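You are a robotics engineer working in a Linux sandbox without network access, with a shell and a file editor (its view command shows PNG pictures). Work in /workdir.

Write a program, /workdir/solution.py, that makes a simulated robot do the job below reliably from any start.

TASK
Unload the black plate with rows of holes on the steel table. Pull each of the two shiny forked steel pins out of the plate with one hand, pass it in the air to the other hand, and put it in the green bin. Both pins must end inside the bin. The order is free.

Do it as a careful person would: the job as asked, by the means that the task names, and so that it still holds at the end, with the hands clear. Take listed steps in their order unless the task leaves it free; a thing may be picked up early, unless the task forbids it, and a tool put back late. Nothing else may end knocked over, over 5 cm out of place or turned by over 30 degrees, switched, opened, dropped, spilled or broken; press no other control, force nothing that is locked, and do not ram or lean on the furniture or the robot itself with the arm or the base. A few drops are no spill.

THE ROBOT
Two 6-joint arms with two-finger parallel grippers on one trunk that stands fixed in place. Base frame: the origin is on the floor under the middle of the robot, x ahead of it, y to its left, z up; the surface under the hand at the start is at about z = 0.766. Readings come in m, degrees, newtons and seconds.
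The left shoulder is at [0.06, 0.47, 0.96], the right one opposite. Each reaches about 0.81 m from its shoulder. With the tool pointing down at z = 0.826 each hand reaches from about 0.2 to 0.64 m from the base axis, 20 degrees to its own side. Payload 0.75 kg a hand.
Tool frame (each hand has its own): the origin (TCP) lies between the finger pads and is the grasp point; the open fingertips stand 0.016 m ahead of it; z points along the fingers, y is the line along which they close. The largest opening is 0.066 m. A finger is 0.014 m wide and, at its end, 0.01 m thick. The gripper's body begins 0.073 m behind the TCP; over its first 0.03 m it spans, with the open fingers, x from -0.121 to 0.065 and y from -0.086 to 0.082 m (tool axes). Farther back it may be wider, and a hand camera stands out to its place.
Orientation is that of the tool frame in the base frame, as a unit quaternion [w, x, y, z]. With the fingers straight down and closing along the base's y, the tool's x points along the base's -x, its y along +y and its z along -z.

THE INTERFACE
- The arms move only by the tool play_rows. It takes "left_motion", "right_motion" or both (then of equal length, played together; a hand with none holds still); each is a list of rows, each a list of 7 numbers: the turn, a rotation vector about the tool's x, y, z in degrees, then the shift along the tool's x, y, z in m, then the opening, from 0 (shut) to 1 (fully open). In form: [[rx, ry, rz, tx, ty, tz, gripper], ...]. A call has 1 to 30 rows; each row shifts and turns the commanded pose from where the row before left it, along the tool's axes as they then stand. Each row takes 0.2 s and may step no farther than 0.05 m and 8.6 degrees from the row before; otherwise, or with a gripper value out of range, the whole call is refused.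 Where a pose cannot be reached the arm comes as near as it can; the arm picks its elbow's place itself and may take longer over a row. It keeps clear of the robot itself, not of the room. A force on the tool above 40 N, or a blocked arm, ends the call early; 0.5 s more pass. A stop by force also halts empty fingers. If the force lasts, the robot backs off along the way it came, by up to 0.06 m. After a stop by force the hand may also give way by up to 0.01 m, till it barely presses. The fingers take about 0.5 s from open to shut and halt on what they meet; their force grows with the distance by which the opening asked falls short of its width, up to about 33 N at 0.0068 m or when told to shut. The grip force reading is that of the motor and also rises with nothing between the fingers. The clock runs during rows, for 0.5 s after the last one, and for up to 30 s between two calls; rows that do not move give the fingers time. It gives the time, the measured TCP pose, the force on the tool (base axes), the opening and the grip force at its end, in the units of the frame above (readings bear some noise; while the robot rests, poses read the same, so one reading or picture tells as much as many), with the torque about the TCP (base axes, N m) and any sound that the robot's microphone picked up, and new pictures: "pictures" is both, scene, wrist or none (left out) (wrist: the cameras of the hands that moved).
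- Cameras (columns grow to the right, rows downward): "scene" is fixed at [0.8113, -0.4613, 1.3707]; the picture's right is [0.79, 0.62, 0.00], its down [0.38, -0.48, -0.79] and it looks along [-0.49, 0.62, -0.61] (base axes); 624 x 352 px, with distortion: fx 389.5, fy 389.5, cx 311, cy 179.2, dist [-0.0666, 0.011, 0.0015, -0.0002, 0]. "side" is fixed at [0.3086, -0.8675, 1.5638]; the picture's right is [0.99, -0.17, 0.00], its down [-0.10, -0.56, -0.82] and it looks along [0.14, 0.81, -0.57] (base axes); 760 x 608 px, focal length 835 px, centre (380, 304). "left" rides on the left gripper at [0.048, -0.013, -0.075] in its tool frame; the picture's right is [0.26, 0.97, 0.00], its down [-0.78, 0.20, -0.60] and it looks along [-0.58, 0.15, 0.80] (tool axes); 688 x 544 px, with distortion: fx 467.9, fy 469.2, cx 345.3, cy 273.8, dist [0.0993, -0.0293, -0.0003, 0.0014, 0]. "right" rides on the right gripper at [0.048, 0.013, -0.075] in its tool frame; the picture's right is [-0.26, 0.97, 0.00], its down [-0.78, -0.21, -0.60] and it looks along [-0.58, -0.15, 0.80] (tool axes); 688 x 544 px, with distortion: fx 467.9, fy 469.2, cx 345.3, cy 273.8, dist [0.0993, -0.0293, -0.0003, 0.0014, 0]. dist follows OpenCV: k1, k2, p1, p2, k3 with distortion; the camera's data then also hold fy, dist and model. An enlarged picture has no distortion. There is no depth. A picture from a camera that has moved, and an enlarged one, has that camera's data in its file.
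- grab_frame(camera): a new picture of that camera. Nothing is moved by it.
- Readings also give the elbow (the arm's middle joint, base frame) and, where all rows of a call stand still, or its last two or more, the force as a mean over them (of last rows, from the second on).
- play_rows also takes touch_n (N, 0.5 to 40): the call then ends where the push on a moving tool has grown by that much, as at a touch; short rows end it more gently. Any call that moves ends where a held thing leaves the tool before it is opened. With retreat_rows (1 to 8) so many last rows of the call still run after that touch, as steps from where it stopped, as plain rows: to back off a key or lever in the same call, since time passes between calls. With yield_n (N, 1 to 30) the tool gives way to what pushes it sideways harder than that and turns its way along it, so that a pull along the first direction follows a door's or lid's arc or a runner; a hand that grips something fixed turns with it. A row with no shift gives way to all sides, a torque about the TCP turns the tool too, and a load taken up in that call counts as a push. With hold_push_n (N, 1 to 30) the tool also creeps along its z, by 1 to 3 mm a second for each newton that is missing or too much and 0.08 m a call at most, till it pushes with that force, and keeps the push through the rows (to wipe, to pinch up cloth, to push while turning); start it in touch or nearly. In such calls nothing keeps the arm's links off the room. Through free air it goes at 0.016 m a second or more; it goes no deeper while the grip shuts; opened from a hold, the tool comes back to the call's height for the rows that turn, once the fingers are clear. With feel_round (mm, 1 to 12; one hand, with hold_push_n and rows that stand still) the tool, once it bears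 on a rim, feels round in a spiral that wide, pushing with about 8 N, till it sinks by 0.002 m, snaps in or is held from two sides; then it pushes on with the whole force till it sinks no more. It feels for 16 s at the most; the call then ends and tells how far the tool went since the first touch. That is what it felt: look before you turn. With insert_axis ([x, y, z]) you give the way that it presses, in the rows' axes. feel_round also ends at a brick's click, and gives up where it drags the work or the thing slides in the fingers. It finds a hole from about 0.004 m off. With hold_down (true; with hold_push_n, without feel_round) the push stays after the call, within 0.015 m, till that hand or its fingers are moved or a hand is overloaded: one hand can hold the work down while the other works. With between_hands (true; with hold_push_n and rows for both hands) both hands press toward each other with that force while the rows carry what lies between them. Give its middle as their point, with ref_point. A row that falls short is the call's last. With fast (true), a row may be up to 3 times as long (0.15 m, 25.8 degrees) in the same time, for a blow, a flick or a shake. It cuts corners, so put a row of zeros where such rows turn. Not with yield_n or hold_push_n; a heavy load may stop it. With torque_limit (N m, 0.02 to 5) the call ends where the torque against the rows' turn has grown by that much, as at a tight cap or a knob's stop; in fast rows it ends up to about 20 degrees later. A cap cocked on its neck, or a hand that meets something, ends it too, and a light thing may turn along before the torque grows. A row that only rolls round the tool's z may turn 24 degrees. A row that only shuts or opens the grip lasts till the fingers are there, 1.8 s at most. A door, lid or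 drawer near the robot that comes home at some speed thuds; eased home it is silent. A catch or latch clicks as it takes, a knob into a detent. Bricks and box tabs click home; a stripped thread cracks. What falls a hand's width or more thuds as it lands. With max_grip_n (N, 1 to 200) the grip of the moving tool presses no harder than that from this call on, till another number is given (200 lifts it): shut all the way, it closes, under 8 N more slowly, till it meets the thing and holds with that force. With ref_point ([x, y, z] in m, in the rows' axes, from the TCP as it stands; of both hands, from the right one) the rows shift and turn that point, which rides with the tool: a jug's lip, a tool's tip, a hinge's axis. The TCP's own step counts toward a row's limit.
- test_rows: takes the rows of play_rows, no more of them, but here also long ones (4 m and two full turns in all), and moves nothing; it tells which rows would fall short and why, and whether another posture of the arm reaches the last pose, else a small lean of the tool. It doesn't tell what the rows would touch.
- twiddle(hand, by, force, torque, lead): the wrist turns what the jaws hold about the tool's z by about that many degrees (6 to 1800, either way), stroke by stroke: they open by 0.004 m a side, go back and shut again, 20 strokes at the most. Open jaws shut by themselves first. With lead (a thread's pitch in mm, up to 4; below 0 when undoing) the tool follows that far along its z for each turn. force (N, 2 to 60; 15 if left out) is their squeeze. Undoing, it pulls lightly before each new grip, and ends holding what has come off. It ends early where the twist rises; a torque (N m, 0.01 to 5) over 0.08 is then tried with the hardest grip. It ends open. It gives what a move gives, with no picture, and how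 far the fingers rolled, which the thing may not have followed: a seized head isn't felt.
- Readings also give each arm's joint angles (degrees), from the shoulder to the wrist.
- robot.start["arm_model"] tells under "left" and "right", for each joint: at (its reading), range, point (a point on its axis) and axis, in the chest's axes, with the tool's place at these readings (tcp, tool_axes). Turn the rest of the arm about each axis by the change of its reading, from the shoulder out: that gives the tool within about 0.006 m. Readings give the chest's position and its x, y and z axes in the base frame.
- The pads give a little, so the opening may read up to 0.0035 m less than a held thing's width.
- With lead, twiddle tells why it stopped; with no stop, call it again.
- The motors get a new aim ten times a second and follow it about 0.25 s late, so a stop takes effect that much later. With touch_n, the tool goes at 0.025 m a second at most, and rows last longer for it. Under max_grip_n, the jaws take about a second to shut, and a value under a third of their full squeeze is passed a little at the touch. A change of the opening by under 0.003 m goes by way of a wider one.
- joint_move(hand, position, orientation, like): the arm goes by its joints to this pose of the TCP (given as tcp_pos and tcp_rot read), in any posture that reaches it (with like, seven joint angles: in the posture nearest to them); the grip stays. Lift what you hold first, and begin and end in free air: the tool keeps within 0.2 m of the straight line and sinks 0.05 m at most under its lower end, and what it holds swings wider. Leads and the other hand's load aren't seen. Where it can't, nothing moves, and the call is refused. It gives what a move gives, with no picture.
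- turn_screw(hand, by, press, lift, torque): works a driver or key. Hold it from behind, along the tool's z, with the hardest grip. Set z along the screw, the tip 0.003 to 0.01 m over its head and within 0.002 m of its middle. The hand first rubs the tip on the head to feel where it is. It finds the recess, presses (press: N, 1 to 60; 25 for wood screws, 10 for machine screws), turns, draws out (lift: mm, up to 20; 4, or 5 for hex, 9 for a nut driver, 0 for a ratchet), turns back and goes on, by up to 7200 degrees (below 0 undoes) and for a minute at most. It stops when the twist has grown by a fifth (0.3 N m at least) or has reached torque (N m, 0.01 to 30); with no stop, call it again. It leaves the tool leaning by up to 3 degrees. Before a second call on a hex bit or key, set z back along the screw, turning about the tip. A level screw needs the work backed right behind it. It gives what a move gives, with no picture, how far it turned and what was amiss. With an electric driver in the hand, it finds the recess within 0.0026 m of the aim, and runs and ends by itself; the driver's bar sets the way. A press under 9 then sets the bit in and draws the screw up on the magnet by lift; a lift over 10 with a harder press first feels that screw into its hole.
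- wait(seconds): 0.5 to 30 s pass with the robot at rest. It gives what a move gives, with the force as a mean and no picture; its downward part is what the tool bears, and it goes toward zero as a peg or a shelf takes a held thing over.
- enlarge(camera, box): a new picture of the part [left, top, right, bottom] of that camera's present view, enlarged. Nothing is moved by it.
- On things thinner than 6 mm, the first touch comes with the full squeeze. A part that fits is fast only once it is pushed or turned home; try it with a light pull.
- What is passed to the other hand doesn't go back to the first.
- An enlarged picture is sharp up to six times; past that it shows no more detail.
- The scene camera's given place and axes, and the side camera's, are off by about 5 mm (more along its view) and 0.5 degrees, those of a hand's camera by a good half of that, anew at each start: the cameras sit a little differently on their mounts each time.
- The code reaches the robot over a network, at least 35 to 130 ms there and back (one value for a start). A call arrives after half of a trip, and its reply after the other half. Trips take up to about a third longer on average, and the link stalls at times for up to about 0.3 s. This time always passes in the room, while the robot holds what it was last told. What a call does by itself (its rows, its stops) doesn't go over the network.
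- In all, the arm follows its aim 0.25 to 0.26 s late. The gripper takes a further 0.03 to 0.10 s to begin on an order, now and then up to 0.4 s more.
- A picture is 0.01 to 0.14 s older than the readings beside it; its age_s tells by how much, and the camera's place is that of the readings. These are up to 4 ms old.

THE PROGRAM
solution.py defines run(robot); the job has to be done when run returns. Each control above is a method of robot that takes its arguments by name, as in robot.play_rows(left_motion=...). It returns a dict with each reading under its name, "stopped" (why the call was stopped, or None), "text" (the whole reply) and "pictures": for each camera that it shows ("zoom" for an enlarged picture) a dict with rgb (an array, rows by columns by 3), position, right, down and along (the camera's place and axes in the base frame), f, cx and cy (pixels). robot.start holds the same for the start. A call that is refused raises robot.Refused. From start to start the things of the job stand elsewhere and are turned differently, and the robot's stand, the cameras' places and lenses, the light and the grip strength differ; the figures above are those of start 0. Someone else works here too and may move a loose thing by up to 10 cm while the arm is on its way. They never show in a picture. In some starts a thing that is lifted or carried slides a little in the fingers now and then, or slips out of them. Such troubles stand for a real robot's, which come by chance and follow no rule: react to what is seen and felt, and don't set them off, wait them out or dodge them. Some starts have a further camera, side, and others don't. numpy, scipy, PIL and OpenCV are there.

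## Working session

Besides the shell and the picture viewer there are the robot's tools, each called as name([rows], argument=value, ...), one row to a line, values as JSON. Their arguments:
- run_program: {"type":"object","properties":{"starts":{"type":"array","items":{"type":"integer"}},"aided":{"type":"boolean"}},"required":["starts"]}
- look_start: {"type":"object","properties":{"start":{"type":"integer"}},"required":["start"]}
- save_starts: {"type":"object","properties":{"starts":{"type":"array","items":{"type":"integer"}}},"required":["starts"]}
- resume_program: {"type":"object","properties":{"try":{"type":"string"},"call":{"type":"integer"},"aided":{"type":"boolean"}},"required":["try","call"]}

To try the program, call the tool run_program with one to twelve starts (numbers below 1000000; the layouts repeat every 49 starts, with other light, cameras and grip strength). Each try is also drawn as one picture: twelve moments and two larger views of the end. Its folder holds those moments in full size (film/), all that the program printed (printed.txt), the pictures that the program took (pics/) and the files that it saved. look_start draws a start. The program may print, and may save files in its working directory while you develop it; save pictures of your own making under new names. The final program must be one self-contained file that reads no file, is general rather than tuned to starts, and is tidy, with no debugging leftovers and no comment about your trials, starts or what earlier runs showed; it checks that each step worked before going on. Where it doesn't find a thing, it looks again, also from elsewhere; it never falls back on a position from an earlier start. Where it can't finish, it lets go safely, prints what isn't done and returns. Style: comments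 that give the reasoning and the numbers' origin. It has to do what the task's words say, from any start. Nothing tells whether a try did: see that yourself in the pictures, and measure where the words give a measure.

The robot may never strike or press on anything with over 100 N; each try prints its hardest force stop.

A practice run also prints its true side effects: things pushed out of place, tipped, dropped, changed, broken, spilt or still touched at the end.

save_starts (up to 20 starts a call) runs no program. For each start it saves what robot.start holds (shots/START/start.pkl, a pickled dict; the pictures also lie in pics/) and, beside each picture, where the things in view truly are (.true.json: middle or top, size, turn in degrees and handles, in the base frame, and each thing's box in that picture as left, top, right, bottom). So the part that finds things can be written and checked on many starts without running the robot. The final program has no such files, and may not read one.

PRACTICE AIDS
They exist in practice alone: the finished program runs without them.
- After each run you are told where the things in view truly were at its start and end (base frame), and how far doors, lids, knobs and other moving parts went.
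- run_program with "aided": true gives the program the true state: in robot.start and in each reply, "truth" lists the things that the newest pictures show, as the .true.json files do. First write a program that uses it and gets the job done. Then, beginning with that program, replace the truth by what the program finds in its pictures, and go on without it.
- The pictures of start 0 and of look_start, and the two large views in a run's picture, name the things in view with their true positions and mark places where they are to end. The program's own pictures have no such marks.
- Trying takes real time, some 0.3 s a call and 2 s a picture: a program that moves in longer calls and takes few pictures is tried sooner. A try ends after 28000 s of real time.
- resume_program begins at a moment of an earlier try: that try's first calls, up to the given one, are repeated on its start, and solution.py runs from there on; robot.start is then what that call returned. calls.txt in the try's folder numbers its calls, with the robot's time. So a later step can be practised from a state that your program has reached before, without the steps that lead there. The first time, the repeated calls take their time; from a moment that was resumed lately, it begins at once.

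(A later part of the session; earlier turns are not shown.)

```bash
cd /workdir; cat > summ.py <<'E'
import pickle, json, glob, numpy as np
for s in range(49):
    d=pickle.load(open(f'shots/{s}/start.pkl','rb'))
    th={}
    for f in glob.glob(f'shots/{s}/pics/*.true.json'):
        for t in json.load(open(f))['things']:
            th[(t['name'],tuple(t['centre']))]=t
    print(s, list(d['pictures']), 'L',d['left_tcp_pos'],'R',d['right_tcp_pos'],'chest',d['chest position'], 'sh', d['arm_model']['left']['point'][1], 'cam',d['pictures']['scene']['position'])
    for k,t in sorted(th.items()):
        if 'size' in t: print('     ',t['name'],t['centre'],t['size'],t['yaw'],t['tilt'])
        elif 'bench' in t['name']: print('     ',t['name'],t['centre'])
E
python3 summ.py
```

```text
0 ['scene', 'right', 'left', 'side'] L [0.3696, 0.1955, 0.9961] R [0.3362, -0.1109, 0.9957] chest [0.0, -0.0, 0.96] sh [0.06, 0.47, 0.0] cam [ 0.8113 -0.4613  1.3707]
      blue bench buffer [0.538, 0.5, 0.94]
      bolt [0.695, 0.18, 0.759] [0.058, 0.02, 0.017] -90.0 0
      burred steel pin [0.555, -0.18, 0.784] [0.018, 0.018, 0.068] -65.0 0
      burred steel pin [0.555, 0.005, 0.784] [0.018, 0.018, 0.068] -80.0 0
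      green parts bin [0.525, 0.162, 0.78] [0.13, 0.19, 0.06] -9.0 0
1 ['scene', 'right', 'left', 'side'] L [0.2657, 0.1164, 1.0721] R [0.3094, -0.1731, 1.0862] chest [-0.0001, 0.0001, 0.96] sh [0.06, 0.47, 0.0] cam [ 1.0318 -0.0201  1.3468]
      burred steel pin [0.555, -0.18, 0.784] [0.018, 0.018, 0.068] -65.0 0
      burred steel pin [0.555, 0.005, 0.784] [0.018, 0.018, 0.068] -80.0 0
      green parts bin [0.388, 0.145, 0.78] [0.13, 0.19, 0.06] 0.0 0
2 ['scene', 'right', 'left', 'side'] L [0.2786, 0.0826, 1.0559] R [0.3669, -0.2013, 1.0352] chest [-0.0001, -0.0002, 0.9601] sh [0.06, 0.47, 0.0] cam [ 0.8568 -0.4785  1.3499]
      burred steel pin [0.555, -0.23, 0.784] [0.018, 0.018, 0.068] -65.0 0
      burred steel pin [0.555, -0.045, 0.784] [0.018, 0.018, 0.068] -80.0 0
      green parts bin [0.385, 0.084, 0.78] [0.13, 0.19, 0.06] 90.0 0
3 ['scene', 'right', 'left', 'side'] L [0.3244, 0.1423, 1.0258] R [0.3801, -0.1749, 0.9957] chest [-0.0002, -0.0002, 0.9601] sh [0.06, 0.47, 0.0] cam [ 0.7525 -0.3796  1.4929]
      blue bench buffer [0.538, 0.5, 0.94]
      bolt [0.673, 0.18, 0.759] [0.058, 0.02, 0.017] -90.0 0
      burred steel pin [0.555, -0.18, 0.784] [0.018, 0.018, 0.068] -65.0 0
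      burred steel pin [0.555, 0.005, 0.784] [0.018, 0.018, 0.068] -80.0 0
      green parts bin [0.502, 0.171, 0.78] [0.13, 0.19, 0.06] -69.0 0
4 ['scene', 'right', 'left', 'side'] L [0.3116, 0.1692, 1.1094] R [0.3241, -0.1432, 0.996] chest [0.0003, -0.0, 0.9601] sh [0.06, 0.47, 0.0] cam [ 0.8851 -0.3953  1.3556]
      blue bench buffer [0.538, 0.5, 0.94]
      bolt [0.477, 0.18, 0.759] [0.058, 0.02, 0.017] -90.0 0
      burred steel pin [0.555, -0.18, 0.784] [0.018, 0.018, 0.068] -65.0 0
      burred steel pin [0.555, 0.005, 0.784] [0.018, 0.018, 0.068] -80.0 0
      green parts bin [0.326, 0.199, 0.78] [0.13, 0.19, 0.06] 179.0 0
5 ['scene', 'right', 'left', 'side'] L [0.2993, 0.1894, 1.1125] R [0.3369, -0.1085, 0.9953] chest [-0.0002, 0.0002, 0.96] sh [0.06, 0.47, 0.0] cam [ 0.8258 -0.3639  1.4086]
      bolt [0.55, 0.276, 0.759] [0.058, 0.02, 0.017] -90.0 0
      burred steel pin [0.555, -0.13, 0.784] [0.018, 0.018, 0.068] -65.0 0
      burred steel pin [0.555, 0.055, 0.784] [0.018, 0.018, 0.068] -80.0 0
      green parts bin [0.352, 0.246, 0.78] [0.13, 0.19, 0.06] -172.0 0
6 ['scene', 'right', 'left', 'side'] L [0.4217, 0.22, 0.9954] R [0.3254, -0.1389, 0.9957] chest [0.0001, 0.0, 0.9599] sh [0.06, 0.47, 0.0] cam [ 0.8985 -0.29    1.384 ]
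      blue bench buffer [0.538, 0.55, 0.94]
      bolt [0.593, 0.23, 0.759] [0.058, 0.02, 0.017] -90.0 0
      burred steel pin [0.555, -0.13, 0.784] [0.018, 0.018, 0.068] -65.0 0
      burred steel pin [0.555, 0.055, 0.784] [0.018, 0.018, 0.068] -80.0 0
      green parts bin [0.459, 0.184, 0.78] [0.13, 0.19, 0.06] -90.0 0
7 ['scene', 'right', 'left', 'side'] L [0.3366, 0.1103, 1.0419] R [0.3238, -0.1432, 0.9968] chest [-0.0001, -0.0001, 0.96] sh [0.06, 0.47, 0.0] cam [ 0.6916 -0.3731  1.6203]
      blue bench buffer [0.588, 0.45, 0.94]
      bolt [0.6, 0.178, 0.759] [0.058, 0.02, 0.017] -90.0 0
      burred steel pin [0.605, -0.23, 0.784] [0.018, 0.018, 0.068] -65.0 0
      burred steel pin [0.605, -0.045, 0.784] [0.018, 0.018, 0.068] -80.0 0
      green parts bin [0.351, 0.137, 0.78] [0.13, 0.19, 0.06] -59.0 0
8 ['scene', 'right', 'left', 'side'] L [0.33, 0.1283, 1.0255] R [0.2637, -0.1215, 1.0957] chest [-0.0, 0.0001, 0.9601] sh [0.06, 0.47, 0.0] cam [0.9421 0.2879 1.4573]
      blue bench buffer [0.538, 0.5, 0.94]
      bolt [0.55, 0.223, 0.759] [0.058, 0.02, 0.017] -90.0 0
      burred steel pin [0.555, -0.18, 0.784] [0.018, 0.018, 0.068] -65.0 0
      burred steel pin [0.555, 0.005, 0.784] [0.018, 0.018, 0.068] -80.0 0
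      green parts bin [0.284, 0.21, 0.78] [0.13, 0.19, 0.06] -15.0 0
9 ['scene', 'right', 'left', 'side'] L [0.3103, 0.171, 1.0728] R [0.3216, -0.1481, 1.0527] chest [0.0002, 0.0, 0.96] sh [0.06, 0.47, 0.0] cam [0.9478 0.3418 1.3876]
      blue bench buffer [0.538, 0.5, 0.94]
      bolt [0.519, 0.18, 0.759] [0.058, 0.02, 0.017] -90.0 0
      burred steel pin [0.555, -0.18, 0.784] [0.018, 0.018, 0.068] -65.0 0
      burred steel pin [0.555, 0.005, 0.784] [0.018, 0.018, 0.068] -80.0 0
      green parts bin [0.377, 0.202, 0.78] [0.13, 0.19, 0.06] -93.0 0
10 ['scene', 'right', 'left', 'side'] L [0.3679, 0.1992, 1.0271] R [0.3212, -0.1493, 1.0486] chest [0.0, 0.0, 0.96] sh [0.06, 0.47, 0.0] cam [ 0.7785 -0.646   1.7809]
      blue bench buffer [0.538, 0.5, 0.94]
      bolt [0.55, 0.135, 0.759] [0.058, 0.02, 0.017] -90.0 0
      burred steel pin [0.555, -0.18, 0.784] [0.018, 0.018, 0.068] -65.0 0
      burred steel pin [0.555, 0.005, 0.784] [0.018, 0.018, 0.068] -80.0 0
      green parts bin [0.329, 0.176, 0.78] [0.13, 0.19, 0.06] -167.0 0
11 ['scene', 'right', 'left', 'side'] L [0.2773, 0.0846, 1.0736] R [0.2619, -0.1248, 1.0998] chest [-0.0001, -0.0002, 0.9601] sh [0.06, 0.47, 0.0] cam [0.7647 0.4225 1.5039]
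      bolt [0.501, 0.18, 0.759] [0.058, 0.02, 0.017] -90.0 0
      burred steel pin [0.555, -0.18, 0.784] [0.018, 0.018, 0.068] -65.0 0
      burred steel pin [0.555, 0.005, 0.784] [0.018, 0.018, 0.068] -80.0 0
      green parts bin [0.345, 0.15, 0.78] [0.13, 0.19, 0.06] 114.0 0
12 ['scene', 'right', 'left', 'side'] L [0.3258, 0.1387, 1.0173] R [0.3234, -0.1442, 1.0423] chest [0.0001, 0.0001, 0.9601] sh [0.06, 0.47, 0.0] cam [1.0494 0.2168 1.3414]
      blue bench buffer [0.538, 0.5, 0.94]
      bolt [0.61, 0.18, 0.759] [0.058, 0.02, 0.017] -90.0 0
      burred steel pin [0.555, -0.18, 0.784] [0.018, 0.018, 0.068] -65.0 0
      burred steel pin [0.555, 0.005, 0.784] [0.018, 0.018, 0.068] -80.0 0
      green parts bin [0.467, 0.176, 0.78] [0.13, 0.19, 0.06] 133.0 0
13 ['scene', 'right', 'left', 'side'] L [0.35, 0.2291, 1.0605] R [0.3348, -0.1148, 1.0272] chest [0.0, 0.0, 0.9599] sh [0.06, 0.47, 0.0] cam [ 0.6556 -0.3708  1.5426]
      blue bench buffer [0.538, 0.55, 0.94]
      bolt [0.506, 0.23, 0.759] [0.058, 0.02, 0.017] -90.0 0
      burred steel pin [0.555, -0.13, 0.784] [0.018, 0.018, 0.068] -65.0 0
      burred steel pin [0.555, 0.055, 0.784] [0.018, 0.018, 0.068] -80.0 0
      green parts bin [0.312, 0.203, 0.78] [0.13, 0.19, 0.06] -62.0 0
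14 ['scene', 'right', 'left', 'side'] L [0.3259, 0.1372, 1.0216] R [0.3358, -0.1111, 1.025] chest [-0.0002, 0.0, 0.9599] sh [0.06, 0.47, 0.0] cam [ 0.9403 -0.6204  2.2201]
      bolt [0.6, 0.168, 0.759] [0.058, 0.02, 0.017] -90.0 0
      burred steel pin [0.605, -0.13, 0.784] [0.018, 0.018, 0.068] -65.0 0
      burred steel pin [0.605, 0.055, 0.784] [0.018, 0.018, 0.068] -80.0 0
      green parts bin [0.414, 0.208, 0.78] [0.13, 0.19, 0.06] 103.0 0
15 ['scene', 'right', 'left', 'side'] L [0.3252, 0.1411, 1.0609] R [0.3265, -0.1366, 1.0268] chest [-0.0001, 0.0002, 0.9601] sh [0.06, 0.47, 0.0] cam [0.8815 0.4736 1.3908]
      blue bench buffer [0.538, 0.5, 0.94]
      bolt [0.506, 0.18, 0.759] [0.058, 0.02, 0.017] -90.0 0
      burred steel pin [0.555, -0.18, 0.784] [0.018, 0.018, 0.068] -65.0 0
      burred steel pin [0.555, 0.005, 0.784] [0.018, 0.018, 0.068] -80.0 0
      green parts bin [0.325, 0.191, 0.78] [0.13, 0.19, 0.06] -14.0 0
16 ['scene', 'right', 'left', 'side'] L [0.3244, 0.1427, 1.0471] R [0.372, -0.1909, 1.0203] chest [-0.0001, 0.0001, 0.96] sh [0.06, 0.47, 0.0] cam [ 1.0373 -0.1544  1.3386]
      blue bench buffer [0.538, 0.5, 0.94]
      burred steel pin [0.555, -0.18, 0.784] [0.018, 0.018, 0.068] -65.0 0
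      burred steel pin [0.555, 0.005, 0.784] [0.018, 0.018, 0.068] -80.0 0
      green parts bin [0.437, 0.188, 0.78] [0.13, 0.19, 0.06] 28.0 0
17 ['scene', 'right', 'left', 'side'] L [0.3038, 0.1828, 1.0801] R [0.3388, -0.1022, 0.9957] chest [-0.0002, 0.0001, 0.9597] sh [0.06, 0.47, 0.0] cam [ 0.9203 -0.2344  1.4538]
      bolt [0.6, 0.269, 0.759] [0.058, 0.02, 0.017] -90.0 0
      burred steel pin [0.605, -0.13, 0.784] [0.018, 0.018, 0.068] -65.0 0
      burred steel pin [0.605, 0.055, 0.784] [0.018, 0.018, 0.068] -80.0 0
      green parts bin [0.448, 0.193, 0.78] [0.13, 0.19, 0.06] 87.0 0
18 ['scene', 'right', 'left', 'side'] L [0.3123, 0.1674, 1.0746] R [0.3791, -0.1769, 0.9958] chest [0.0, 0.0, 0.9599] sh [0.06, 0.47, 0.0] cam [ 1.0002 -0.3742  1.8146]
      blue bench buffer [0.538, 0.5, 0.94]
      bolt [0.55, 0.244, 0.759] [0.058, 0.02, 0.017] -90.0 0
      burred steel pin [0.555, -0.18, 0.784] [0.018, 0.018, 0.068] -65.0 0
      burred steel pin [0.555, 0.005, 0.784] [0.018, 0.018, 0.068] -80.0 0
      green parts bin [0.376, 0.214, 0.78] [0.13, 0.19, 0.06] -70.0 0
19 ['scene', 'right', 'left', 'side'] L [0.3122, 0.1683, 1.0917] R [0.2774, -0.0861, 1.0731] chest [0.0, -0.0, 0.9601] sh [0.06, 0.47, 0.0] cam [ 0.6107 -0.426   1.556 ]
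      blue bench buffer [0.538, 0.5, 0.94]
      bolt [0.496, 0.18, 0.759] [0.058, 0.02, 0.017] -90.0 0
      burred steel pin [0.555, -0.18, 0.784] [0.018, 0.018, 0.068] -65.0 0
      burred steel pin [0.555, 0.005, 0.784] [0.018, 0.018, 0.068] -80.0 0
      green parts bin [0.358, 0.192, 0.78] [0.13, 0.19, 0.06] 28.0 0
20 ['scene', 'right', 'left', 'side'] L [0.3164, 0.1607, 1.0699] R [0.3353, -0.1123, 0.9949] chest [-0.0, -0.0002, 0.9601] sh [0.06, 0.47, 0.0] cam [ 0.6129 -0.2853  1.6157]
      bolt [0.55, 0.295, 0.759] [0.058, 0.02, 0.017] -90.0 0
      burred steel pin [0.555, -0.13, 0.784] [0.018, 0.018, 0.068] -65.0 0
      burred steel pin [0.555, 0.055, 0.784] [0.018, 0.018, 0.068] -80.0 0
      green parts bin [0.367, 0.27, 0.78] [0.13, 0.19, 0.06] 174.0 0
21 ['scene', 'right', 'left', 'side'] L [0.3488, 0.06, 1.0246] R [0.355, -0.221, 1.0459] chest [-0.0001, 0.0001, 0.9599] sh [0.06, 0.47, 0.0] cam [ 0.857  -0.4042  1.4198]
      blue bench buffer [0.538, 0.45, 0.94]
      bolt [0.668, 0.13, 0.759] [0.058, 0.02, 0.017] -90.0 0
      burred steel pin [0.555, -0.23, 0.784] [0.018, 0.018, 0.068] -65.0 0
      burred steel pin [0.555, -0.045, 0.784] [0.018, 0.018, 0.068] -80.0 0
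      green parts bin [0.361, 0.072, 0.78] [0.13, 0.19, 0.06] -101.0 0
22 ['scene', 'right', 'left', 'side'] L [0.3252, 0.14, 0.9963] R [0.2706, -0.1044, 1.0778] chest [0.0001, 0.0, 0.9599] sh [0.06, 0.47, 0.0] cam [ 0.911  -0.4364  1.8366]
      blue bench buffer [0.538, 0.5, 0.94]
      bolt [0.647, 0.18, 0.759] [0.058, 0.02, 0.017] -90.0 0
      burred steel pin [0.555, -0.18, 0.784] [0.018, 0.018, 0.068] -65.0 0
      burred steel pin [0.555, 0.005, 0.784] [0.018, 0.018, 0.068] -80.0 0
      green parts bin [0.385, 0.154, 0.78] [0.13, 0.19, 0.06] 146.0 0
23 ['scene', 'right', 'left', 'side'] L [0.3299, 0.1288, 0.9961] R [0.2778, -0.0829, 1.0734] chest [-0.0, -0.0001, 0.96] sh [0.06, 0.47, 0.0] cam [ 0.7537 -0.3326  1.538 ]
      blue bench buffer [0.538, 0.5, 0.94]
      bolt [0.625, 0.18, 0.759] [0.058, 0.02, 0.017] -90.0 0
      burred steel pin [0.555, -0.18, 0.784] [0.018, 0.018, 0.068] -65.0 0
      burred steel pin [0.555, 0.005, 0.784] [0.018, 0.018, 0.068] -80.0 0
      green parts bin [0.378, 0.207, 0.78] [0.13, 0.19, 0.06] -76.0 0
24 ['scene', 'right', 'left', 'side'] L [0.3658, 0.2025, 1.0293] R [0.3702, -0.1942, 0.9965] chest [-0.0, 0.0001, 0.9598] sh [0.06, 0.47, 0.0] cam [ 0.5621 -0.3873  1.5713]
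      blue bench buffer [0.538, 0.5, 0.94]
      bolt [0.704, 0.18, 0.759] [0.058, 0.02, 0.017] -90.0 0
      burred steel pin [0.555, -0.18, 0.784] [0.018, 0.018, 0.068] -65.0 0
      burred steel pin [0.555, 0.005, 0.784] [0.018, 0.018, 0.068] -80.0 0
      green parts bin [0.488, 0.188, 0.78] [0.13, 0.19, 0.06] -135.0 0
25 ['scene', 'right', 'left', 'side'] L [0.3263, 0.1381, 0.9965] R [0.3445, -0.0816, 0.9947] chest [0.0, 0.0002, 0.96] sh [0.06, 0.47, 0.0] cam [0.9419 0.2963 1.4514]
      bolt [0.656, 0.23, 0.759] [0.058, 0.02, 0.017] -90.0 0
      burred steel pin [0.555, -0.13, 0.784] [0.018, 0.018, 0.068] -65.0 0
      burred steel pin [0.555, 0.055, 0.784] [0.018, 0.018, 0.068] -80.0 0
      green parts bin [0.497, 0.201, 0.78] [0.13, 0.19, 0.06] -163.0 0
26 ['scene', 'right', 'left', 'side'] L [0.2795, 0.077, 1.0659] R [0.3785, -0.1773, 0.9952] chest [0.0, -0.0001, 0.9599] sh [0.06, 0.47, 0.0] cam [ 0.7865 -0.4118  1.4872]
      burred steel pin [0.555, -0.23, 0.784] [0.018, 0.018, 0.068] -65.0 0
      burred steel pin [0.555, -0.045, 0.784] [0.018, 0.018, 0.068] -80.0 0
      green parts bin [0.487, 0.124, 0.78] [0.13, 0.19, 0.06] -14.0 0
27 ['scene', 'right', 'left', 'side'] L [0.2771, 0.0861, 1.0619] R [0.3728, -0.1896, 0.9961] chest [-0.0001, 0.0001, 0.9601] sh [0.06, 0.47, 0.0] cam [0.8161 0.2705 1.5535]
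      bolt [0.511, 0.13, 0.759] [0.058, 0.02, 0.017] -90.0 0
      burred steel pin [0.555, -0.23, 0.784] [0.018, 0.018, 0.068] -65.0 0
      burred steel pin [0.555, -0.045, 0.784] [0.018, 0.018, 0.068] -80.0 0
      green parts bin [0.352, 0.144, 0.78] [0.13, 0.19, 0.06] 113.0 0
28 ['scene', 'right', 'left', 'side'] L [0.3069, 0.1764, 1.0989] R [0.2798, -0.0761, 1.0791] chest [0.0001, -0.0001, 0.9601] sh [0.06, 0.47, 0.0] cam [0.6972 0.4528 1.6192]
      burred steel pin [0.605, -0.13, 0.784] [0.018, 0.018, 0.068] -65.0 0
      burred steel pin [0.605, 0.055, 0.784] [0.018, 0.018, 0.068] -80.0 0
      green parts bin [0.349, 0.236, 0.78] [0.13, 0.19, 0.06] -11.0 0
29 ['scene', 'right', 'left', 'side'] L [0.3249, 0.1417, 0.9959] R [0.3774, -0.1805, 0.9962] chest [-0.0, -0.0, 0.96] sh [0.06, 0.47, 0.0] cam [0.8544 0.3868 1.5058]
      blue bench buffer [0.538, 0.5, 0.94]
      bolt [0.55, 0.127, 0.759] [0.058, 0.02, 0.017] -90.0 0
      burred steel pin [0.555, -0.18, 0.784] [0.018, 0.018, 0.068] -65.0 0
      burred steel pin [0.555, 0.005, 0.784] [0.018, 0.018, 0.068] -80.0 0
      green parts bin [0.393, 0.249, 0.78] [0.13, 0.19, 0.06] 88.0 0
30 ['scene', 'right', 'left', 'side'] L [0.2695, 0.1083, 1.081] R [0.3397, -0.1, 0.9945] chest [-0.0, 0.0, 0.96] sh [0.06, 0.47, 0.0] cam [0.9459 0.5751 1.7538]
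      bolt [0.472, 0.23, 0.759] [0.058, 0.02, 0.017] -90.0 0
      burred steel pin [0.555, -0.13, 0.784] [0.018, 0.018, 0.068] -65.0 0
      burred steel pin [0.555, 0.055, 0.784] [0.018, 0.018, 0.068] -80.0 0
      green parts bin [0.316, 0.177, 0.78] [0.13, 0.19, 0.06] 89.0 0
31 ['scene', 'right', 'left', 'side'] L [0.3079, 0.1751, 1.1154] R [0.3304, -0.1266, 1.0375] chest [-0.0001, 0.0002, 0.9599] sh [0.06, 0.47, 0.0] cam [ 0.7621 -0.3897  1.4886]
      blue bench buffer [0.538, 0.5, 0.94]
      burred steel pin [0.555, -0.18, 0.784] [0.018, 0.018, 0.068] -65.0 0
      burred steel pin [0.555, 0.005, 0.784] [0.018, 0.018, 0.068] -80.0 0
      green parts bin [0.373, 0.204, 0.78] [0.13, 0.19, 0.06] -83.0 0
32 ['scene', 'right', 'left', 'side'] L [0.3084, 0.1747, 1.0734] R [0.3451, -0.0771, 0.9954] chest [-0.0, 0.0001, 0.9599] sh [0.06, 0.47, 0.0] cam [ 1.0839 -0.4347  1.668 ]
      bolt [0.55, 0.188, 0.759] [0.058, 0.02, 0.017] -90.0 0
      burred steel pin [0.555, -0.13, 0.784] [0.018, 0.018, 0.068] -65.0 0
      burred steel pin [0.555, 0.055, 0.784] [0.018, 0.018, 0.068] -80.0 0
      green parts bin [0.3, 0.243, 0.78] [0.13, 0.19, 0.06] 27.0 0
33 ['scene', 'right', 'left', 'side'] L [0.3428, 0.0893, 1.0379] R [0.35, -0.229, 1.0644] chest [0.0001, -0.0001, 0.96] sh [0.06, 0.47, 0.0] cam [ 0.7593 -0.5428  1.384 ]
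      blue bench buffer [0.538, 0.45, 0.94]
      bolt [0.646, 0.13, 0.759] [0.058, 0.02, 0.017] -90.0 0
      burred steel pin [0.555, -0.23, 0.784] [0.018, 0.018, 0.068] -65.0 0
      burred steel pin [0.555, -0.045, 0.784] [0.018, 0.018, 0.068] -80.0 0
      green parts bin [0.397, 0.151, 0.78] [0.13, 0.19, 0.06] 53.0 0
34 ['scene', 'right', 'left', 'side'] L [0.3281, 0.1332, 0.9957] R [0.3129, -0.1663, 1.096] chest [0.0, 0.0001, 0.96] sh [0.06, 0.47, 0.0] cam [ 0.8077 -0.4089  1.4746]
      blue bench buffer [0.538, 0.45, 0.94]
      bolt [0.55, 0.063, 0.759] [0.058, 0.02, 0.017] -90.0 0
      burred steel pin [0.555, -0.23, 0.784] [0.018, 0.018, 0.068] -65.0 0
      burred steel pin [0.555, -0.045, 0.784] [0.018, 0.018, 0.068] -80.0 0
      green parts bin [0.314, 0.115, 0.78] [0.13, 0.19, 0.06] -75.0 0
35 ['scene', 'right', 'left', 'side'] L [0.3492, 0.2302, 1.0378] R [0.3457, -0.077, 1.0297] chest [-0.0001, 0.0001, 0.9598] sh [0.06, 0.47, 0.0] cam [1.0997 0.0798 1.4738]
      blue bench buffer [0.588, 0.55, 0.94]
      burred steel pin [0.605, -0.13, 0.784] [0.018, 0.018, 0.068] -65.0 0
      burred steel pin [0.605, 0.055, 0.784] [0.018, 0.018, 0.068] -80.0 0
      green parts bin [0.606, 0.234, 0.78] [0.13, 0.19, 0.06] 143.0 0
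36 ['scene', 'right', 'left', 'side'] L [0.3682, 0.1988, 1.0299] R [0.3467, -0.0702, 1.0255] chest [0.0001, 0.0002, 0.96] sh [0.06, 0.47, 0.0] cam [0.9576 0.3315 1.4037]
      blue bench buffer [0.538, 0.55, 0.94]
      bolt [0.6, 0.23, 0.759] [0.058, 0.02, 0.017] -90.0 0
      burred steel pin [0.555, -0.13, 0.784] [0.018, 0.018, 0.068] -65.0 0
      burred steel pin [0.555, 0.055, 0.784] [0.018, 0.018, 0.068] -80.0 0
      green parts bin [0.361, 0.265, 0.78] [0.13, 0.19, 0.06] -87.0 0
37 ['scene', 'right', 'left', 'side'] L [0.376, 0.1835, 0.9955] R [0.3443, -0.0829, 1.0426] chest [-0.0002, 0.0001, 0.9599] sh [0.06, 0.47, 0.0] cam [ 0.8168 -0.2618  1.4873]
      blue bench buffer [0.538, 0.55, 0.94]
      bolt [0.638, 0.23, 0.759] [0.058, 0.02, 0.017] -90.0 0
      burred steel pin [0.555, -0.13, 0.784] [0.018, 0.018, 0.068] -65.0 0
      burred steel pin [0.555, 0.055, 0.784] [0.018, 0.018, 0.068] -80.0 0
      green parts bin [0.405, 0.193, 0.78] [0.13, 0.19, 0.06] 91.0 0
38 ['scene', 'right', 'left', 'side'] L [0.2756, 0.0926, 1.0795] R [0.3373, -0.106, 0.9948] chest [0.0, 0.0001, 0.96] sh [0.06, 0.47, 0.0] cam [0.8355 0.2248 1.56  ]
      burred steel pin [0.555, -0.18, 0.784] [0.018, 0.018, 0.068] -65.0 0
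      burred steel pin [0.555, 0.005, 0.784] [0.018, 0.018, 0.068] -80.0 0
      green parts bin [0.356, 0.202, 0.78] [0.13, 0.19, 0.06] 89.0 0
39 ['scene', 'right', 'left', 'side'] L [0.3376, 0.1071, 0.9952] R [0.3167, -0.1577, 1.0435] chest [0.0, -0.0, 0.96] sh [0.06, 0.47, 0.0] cam [ 0.6389 -0.482   1.4817]
      blue bench buffer [0.538, 0.5, 0.94]
      burred steel pin [0.555, -0.18, 0.784] [0.018, 0.018, 0.068] -65.0 0
      burred steel pin [0.555, 0.005, 0.784] [0.018, 0.018, 0.068] -80.0 0
      green parts bin [0.402, 0.166, 0.78] [0.13, 0.19, 0.06] -117.0 0
40 ['scene', 'right', 'left', 'side'] L [0.3147, 0.1628, 1.0481] R [0.3328, -0.1212, 0.996] chest [-0.0, -0.0001, 0.9601] sh [0.06, 0.47, 0.0] cam [ 0.8826 -0.2981  1.4518]
      blue bench buffer [0.538, 0.5, 0.94]
      bolt [0.6, 0.18, 0.759] [0.058, 0.02, 0.017] -90.0 0
      burred steel pin [0.555, -0.18, 0.784] [0.018, 0.018, 0.068] -65.0 0
      burred steel pin [0.555, 0.005, 0.784] [0.018, 0.018, 0.068] -80.0 0
      green parts bin [0.367, 0.249, 0.78] [0.13, 0.19, 0.06] -91.0 0
41 ['scene', 'right', 'left', 'side'] L [0.3136, 0.1647, 1.0772] R [0.3138, -0.1633, 1.0549] chest [0.0002, -0.0, 0.9601] sh [0.06, 0.47, 0.0] cam [0.8028 0.5145 1.4227]
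      blue bench buffer [0.538, 0.5, 0.94]
      bolt [0.55, 0.254, 0.759] [0.058, 0.02, 0.017] -90.0 0
      burred steel pin [0.555, -0.18, 0.784] [0.018, 0.018, 0.068] -65.0 0
      burred steel pin [0.555, 0.005, 0.784] [0.018, 0.018, 0.068] -80.0 0
      green parts bin [0.334, 0.19, 0.78] [0.13, 0.19, 0.06] -71.0 0
42 ['scene', 'right', 'left', 'side'] L [0.2801, 0.077, 1.0735] R [0.3146, -0.1622, 1.0554] chest [-0.0001, -0.0001, 0.96] sh [0.06, 0.47, 0.0] cam [0.8165 0.3871 1.4358]
      bolt [0.496, 0.13, 0.759] [0.058, 0.02, 0.017] -90.0 0
      burred steel pin [0.555, -0.23, 0.784] [0.018, 0.018, 0.068] -65.0 0
      burred steel pin [0.555, -0.045, 0.784] [0.018, 0.018, 0.068] -80.0 0
      green parts bin [0.343, 0.088, 0.78] [0.13, 0.19, 0.06] -115.0 0
43 ['scene', 'right', 'left', 'side'] L [0.3111, 0.1692, 1.0614] R [0.3433, -0.0868, 1.0264] chest [0.0001, 0.0002, 0.9602] sh [0.06, 0.47, 0.0] cam [-0.1934  0.5015  1.3946]
      bolt [0.55, 0.29, 0.759] [0.058, 0.02, 0.017] -90.0 0
      burred steel pin [0.555, -0.13, 0.784] [0.018, 0.018, 0.068] -65.0 0
      burred steel pin [0.555, 0.055, 0.784] [0.018, 0.018, 0.068] -80.0 0
      green parts bin [0.368, 0.271, 0.78] [0.13, 0.19, 0.06] -100.0 0
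44 ['scene', 'right', 'left', 'side'] L [0.3407, 0.0967, 1.0356] R [0.4279, -0.2979, 1.0208] chest [0.0001, -0.0001, 0.96] sh [0.06, 0.47, 0.0] cam [ 0.6319 -0.4797  1.5304]
      blue bench buffer [0.538, 0.45, 0.94]
      bolt [0.55, 0.174, 0.759] [0.058, 0.02, 0.017] -90.0 0
      burred steel pin [0.555, -0.23, 0.784] [0.018, 0.018, 0.068] -65.0 0
      burred steel pin [0.555, -0.045, 0.784] [0.018, 0.018, 0.068] -80.0 0
      green parts bin [0.405, 0.063, 0.78] [0.13, 0.19, 0.06] -95.0 0
45 ['scene', 'right', 'left', 'side'] L [0.3769, 0.2514, 1.0628] R [0.3335, -0.1198, 1.055] chest [0.0, -0.0002, 0.9601] sh [0.06, 0.47, 0.0] cam [0.8386 0.1036 1.5642]
      blue bench buffer [0.538, 0.55, 0.94]
      bolt [0.625, 0.23, 0.759] [0.058, 0.02, 0.017] -90.0 0
      burred steel pin [0.555, -0.13, 0.784] [0.018, 0.018, 0.068] -65.0 0
      burred steel pin [0.555, 0.055, 0.784] [0.018, 0.018, 0.068] -80.0 0
      green parts bin [0.388, 0.212, 0.78] [0.13, 0.19, 0.06] -92.0 0
46 ['scene', 'right', 'left', 'side'] L [0.3114, 0.1691, 1.0973] R [0.2753, -0.0918, 1.0695] chest [0.0001, 0.0001, 0.9599] sh [0.06, 0.47, 0.0] cam [ 0.7982 -0.2859  1.4946]
      burred steel pin [0.555, -0.13, 0.784] [0.018, 0.018, 0.068] -65.0 0
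      burred steel pin [0.555, 0.055, 0.784] [0.018, 0.018, 0.068] -80.0 0
      green parts bin [0.411, 0.209, 0.78] [0.13, 0.19, 0.06] 60.0 0
47 ['scene', 'right', 'left', 'side'] L [0.3389, 0.1042, 1.045] R [0.3119, -0.1681, 1.1069] chest [0.0001, -0.0, 0.9602] sh [0.06, 0.47, 0.0] cam [0.6828 0.3755 1.6141]
      blue bench buffer [0.538, 0.45, 0.94]
      bolt [0.62, 0.13, 0.759] [0.058, 0.02, 0.017] -90.0 0
      burred steel pin [0.555, -0.23, 0.784] [0.018, 0.018, 0.068] -65.0 0
      burred steel pin [0.555, -0.045, 0.784] [0.018, 0.018, 0.068] -80.0 0
      green parts bin [0.357, 0.192, 0.78] [0.13, 0.19, 0.06] -77.0 0
48 ['scene', 'right', 'left', 'side'] L [0.3655, 0.2034, 1.0424] R [0.2612, -0.1269, 1.0953] chest [-0.0002, 0.0001, 0.9599] sh [0.06, 0.47, 0.0] cam [ 0.604  -0.4035  1.569 ]
      blue bench buffer [0.538, 0.5, 0.94]
      bolt [0.518, 0.18, 0.759] [0.058, 0.02, 0.017] -90.0 0
      burred steel pin [0.555, -0.18, 0.784] [0.018, 0.018, 0.068] -65.0 0
      burred steel pin [0.555, 0.005, 0.784] [0.018, 0.018, 0.068] -80.0 0
      green parts bin [0.4, 0.211, 0.78] [0.13, 0.19, 0.06] -5.0 0
```

```bash
cd /workdir; mkdir -p tmp; cat > mont.py <<'E'
import pickle, sys, numpy as np, cv2
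cam=sys.argv[1]; a=int(sys.argv[2]); b=int(sys.argv[3]); cols=int(sys.argv[4]); sc=float(sys.argv[5])
ims=[]
for s in range(a,b):
    d=pickle.load(open(f'shots/{s}/start.pkl','rb'))
    if cam not in d['pictures']: continue
    im=d['pictures'][cam]['rgb'][:,:,::-1].copy()
    im=cv2.resize(im,None,fx=sc,fy=sc,interpolation=cv2.INTER_AREA)
    cv2.putText(im,str(s),(5,20),0,0.7,(0,0,255),2)
    ims.append(im)
H=max(i.shape[0] for i in ims);W=max(i.shape[1] for i in ims)
ims=[cv2.copyMakeBorder(i,0,H-i.shape[0],0,W-i.shape[1],0) for i in ims]
while len(ims)%cols: ims.append(np.zeros_like(ims[0]))
cv2.imwrite('tmp/m.png',np.vstack([np.hstack(ims[i:i+cols]) for i in range(0,len(ims),cols)]))
E
python3 mont.py scene 0 12 3 1.0
```

```text
(no output)
```

View /workdir/tmp/m.png

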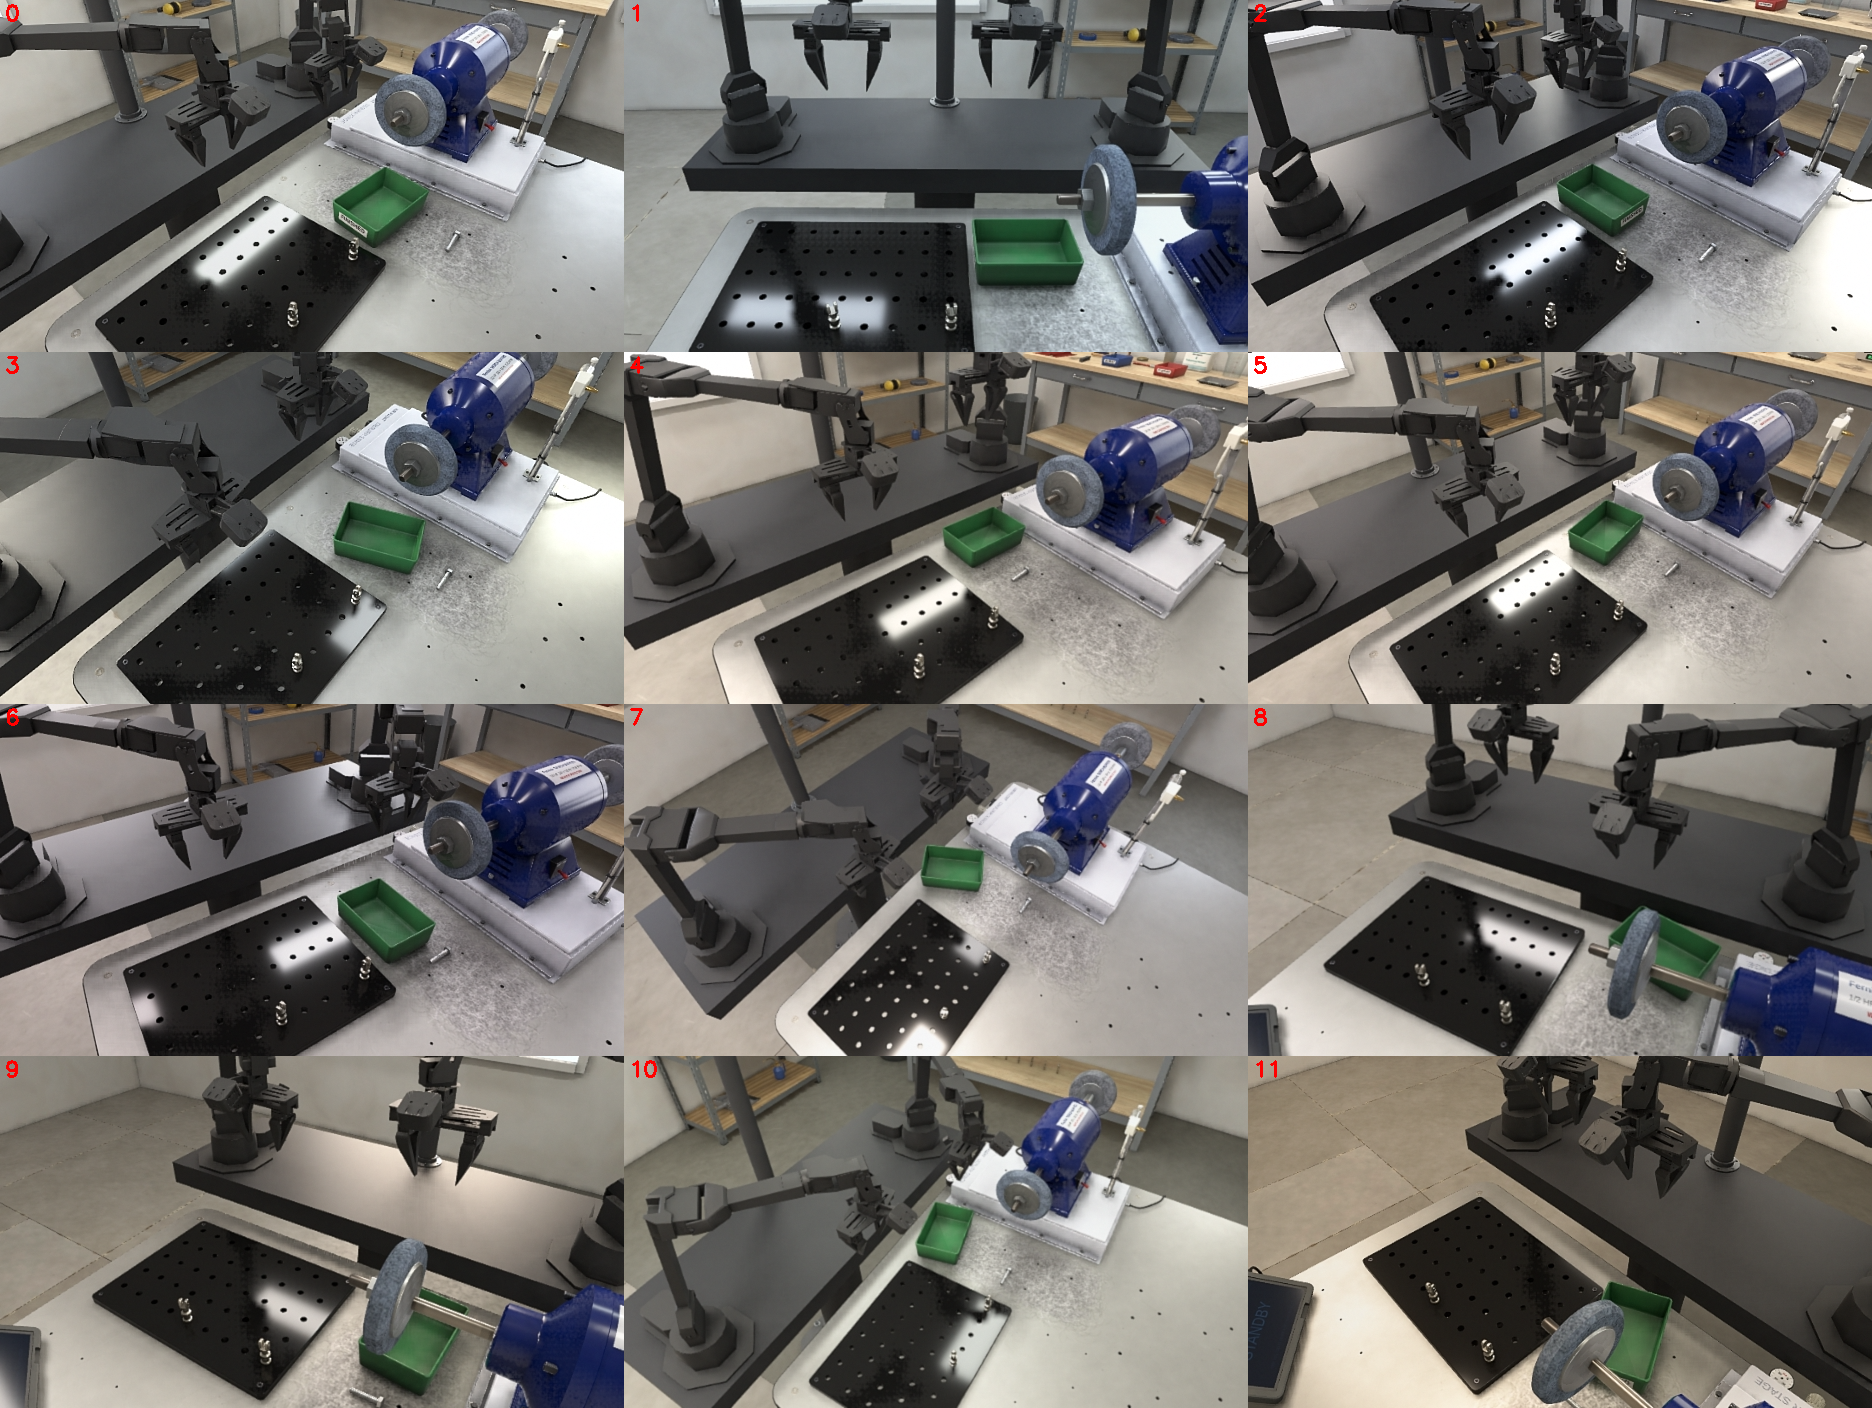

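```bash
cd /workdir; cat > solution.py <<'E'
import numpy as np, cv2, pickle
from scipy.spatial.transform import Rotation as Rot
def proj(p,c):
    d=np.array(p)-c['position']
    x,y,z=d@c['right'],d@c['down'],d@c['along']
    return c['cx']+c['f']*x/z,c['cy']+c['f']*y/z
def run(robot):
    s=robot.start
    print(s.keys()); print(s['truth'])
    print([m for m in dir(robot) if not m.startswith('_')])
    for cam in ('side','scene','right'):
        c=s['pictures'][cam]
        for p in ([0.555,-0.18,0.79],[0.555,0.005,0.79]):
            u,v=proj(p,c)
            w=50
            r=robot.enlarge(camera=cam,box=[int(u-w),int(v-w),int(u+w),int(v+w)])
            print(r['text']); print({k:(v if k!='rgb' else v.shape) for k,v in r['pictures']['zoom'].items()})
    r=robot.play_rows(right_motion=[[0,0,0,-0.02,-0.005,0.01,1]]*8,pictures='both')
    print(r['text']); print(r.keys()); print(r['truth'])
    r=robot.test_rows(right_motion=[[0,0,0,-0.5,0,0,1],[0,90,0,0,0,0,1]])
    print(r)
E
```

```text
(no output)
```

run_program(starts=[0], aided=true)

```text
start 0: the program crashed; ended at 0 s after 3 calls; force stops 0; side effects: none; picture: runs/004_start0/film.png
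truly, at the start (base frame, m): burred steel pin middle [0.555, 0.005, 0.784], turned -80.0 degrees; green parts bin middle [0.525, 0.162, 0.78], turned -9.0 degrees; burred steel pin middle [0.555, -0.18, 0.784], turned -65.0 degrees; blue bench buffer middle [0.538, 0.5, 0.94], slid to 0.0 (shut 0.0, open 0.018); cream regulator knob middle [0.23, 0.461, 0.785], turned to 135.0 degrees (shut 0.0, open 270.0); bolt middle [0.695, 0.18, 0.759], turned -90.0 degrees; buffer switch middle [0.641, 0.49, 0.878], turned to 0.0 degrees (shut 0.0, open 45.0); buffer wheel spindle middle [0.535, 0.58, 1.003], turned to -0.0 degrees (shut 0.0, open 360.0)
truly, at the end (base frame, m): burred steel pin middle [0.555, 0.005, 0.784], turned -80.0 degrees; green parts bin middle [0.525, 0.162, 0.78], turned -9.0 degrees; burred steel pin middle [0.555, -0.18, 0.784], turned -65.0 degrees; blue bench buffer middle [0.538, 0.5, 0.94], slid to 0.0 (shut 0.0, open 0.018); cream regulator knob middle [0.23, 0.461, 0.785], turned to 135.0 degrees (shut 0.0, open 270.0); bolt middle [0.695, 0.18, 0.759], turned -90.0 degrees; buffer switch middle [0.641, 0.49, 0.878], turned to 0.0 degrees (shut 0.0, open 45.0); buffer wheel spindle middle [0.535, 0.58, 1.003], turned to -0.0 degrees (shut 0.0, open 360.0)
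truly, parts that move: blue bench buffer slides from 0 (shut) to 18 (open) mm: 0 at the start, 0 to 0 on the way, 0 at the end; cream regulator knob turns from 0 (shut) to 270 (open) degrees: 135 at the start, 135 to 135 on the way, 135 at the end; buffer switch turns from 0 (shut) to 45 (open) degrees: 0 at the start, 0 to 0 on the way, 0 at the end; buffer wheel spindle turns from 0 (shut) to 360 (open) degrees: -0 at the start, -0 to -0 on the way, -0 at the end
yaw': -80.0, 'tilt': 0, 'foot_top_z': [0.75, 0.818]}, {'name': 'green parts bin', 'centre': [0.525, 0.162, 0.78], 'size': [0.13, 0.19, 0.06], 'yaw': -9.0, 'tilt': 0, 'foot_top_z': [0.75, 0.81]}, {'name': 'burred steel pin', 'centre': [0.555, -0.18, 0.784], 'size': [0.018, 0.018, 0.068], 'yaw': -65.0, 'tilt': 0, 'foot_top_z': [0.75, 0.818]}, {'name': 'blue bench buffer', 'centre': [0.538, 0.5, 0.94], 'moves': 'slides', 'axis': [-1.0, 0.0, 0.0], 'now': 0.0, 'shut_open': [0.0, 0.018]}, {'name': 'cream regulator knob', 'centre': [0.23, 0.461, 0.785], 'handles': [[0.224, 0.461, 0.785]], 'moves': 'turns', 'axis': [1.0, 0.0, 0.0], 'pivot': [0.25, 0.461, 0.785], 'now': 135.0, 'shut_open': [0.0, 270.0]}, {'name': 'bolt', 'centre': [0.695, 0.18, 0.759], 'size': [0.058, 0.02, 0.017], 'yaw': -90.0, 'tilt': 0, 'foot_top_z': [0.75, 0.767]}, {'name': 'buffer switch', 'centre': [0.641, 0.49, 0.878], 'handles': [[0.645, 0.489, 0.878]], 'moves': 'turns', 'axis': [0.0, 0.0, 1.0], 'pivot': [0.625, 0.497, 0.878], 'now': 0.0, 'shut_open': [0.0, 45.0]}, {'name': 'buffer wheel spindle', 'centre': [0.535, 0.58, 1.003], 'handles': [[0.535, 0.812, 1.071]], 'moves': 'turns', 'axis': [0.0, 1.0, 0.0], 'pivot': [0.535, 0.502, 1.003], 'now': -0.0, 'shut_open': [0.0, 360.0]}]
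['Refused', 'start']
6.08 times; it has an f, cx and cy of its own
{'position': array([ 0.3086, -0.8675,  1.5638]), 'right': array([ 0.9859, -0.1674,  0.    ]), 'down': array([-0.0952, -0.5609, -0.8224]), 'along': array([ 0.1376,  0.8108, -0.569 ]), 'f': 5078.2, 'cx': -246.2, 'cy': -814.7, 'age_s': 0.071, 'rgb': (608, 760, 3)}
6.08 times; it has an f, cx and cy of its own
{'position': array([ 0.3086, -0.8675,  1.5638]), 'right': array([ 0.9859, -0.1674,  0.    ]), 'down': array([-0.0952, -0.5609, -0.8224]), 'along': array([ 0.1376,  0.8108, -0.569 ]), 'f': 5078.2, 'cx': -33.4, 'cy': -225.0, 'age_s': 0.038, 'rgb': (608, 760, 3)}
Traceback (most recent call last):
  File "solution.py", line 16, in run
    r=robot.enlarge(camera=cam,box=[int(u-w),int(v-w),int(u+w),int(v+w)])
Refused: 363 is not a number from 0 to 352
```

```bash
cd /workdir; find runs | head -40; cat runs/004_start0/calls.txt
```

```text
runs
runs/004_start0
runs/004_start0/film
runs/004_start0/film/01_0s.png
runs/004_start0/film/11_0s.png
runs/004_start0/film/09_0s.png
runs/004_start0/film/03_0s.png
runs/004_start0/film/06_0s.png
runs/004_start0/film/02_0s.png
runs/004_start0/film/00_0s.png
runs/004_start0/film/04_0s.png
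runs/004_start0/film/10_0s.png
runs/004_start0/film/08_0s.png
runs/004_start0/film/07_0s.png
runs/004_start0/film/05_0s.png
runs/004_start0/calls.txt
runs/004_start0/solution.py
runs/004_start0/printed.txt
runs/004_start0/pics
runs/004_start0/pics/000_scene.png
runs/004_start0/pics/000_left.json
runs/004_start0/pics/000_left.png
runs/004_start0/pics/002_zoom.json
runs/004_start0/pics/000_scene.json
runs/004_start0/pics/000_right.png
runs/004_start0/pics/001_zoom.png
runs/004_start0/pics/001_zoom.json
runs/004_start0/pics/000_side.json
runs/004_start0/pics/002_zoom.png
runs/004_start0/pics/000_right.json
runs/004_start0/pics/000_side.png
runs/004_start0/film.png
1 0.2 s enlarge
2 0.3 s enlarge
```

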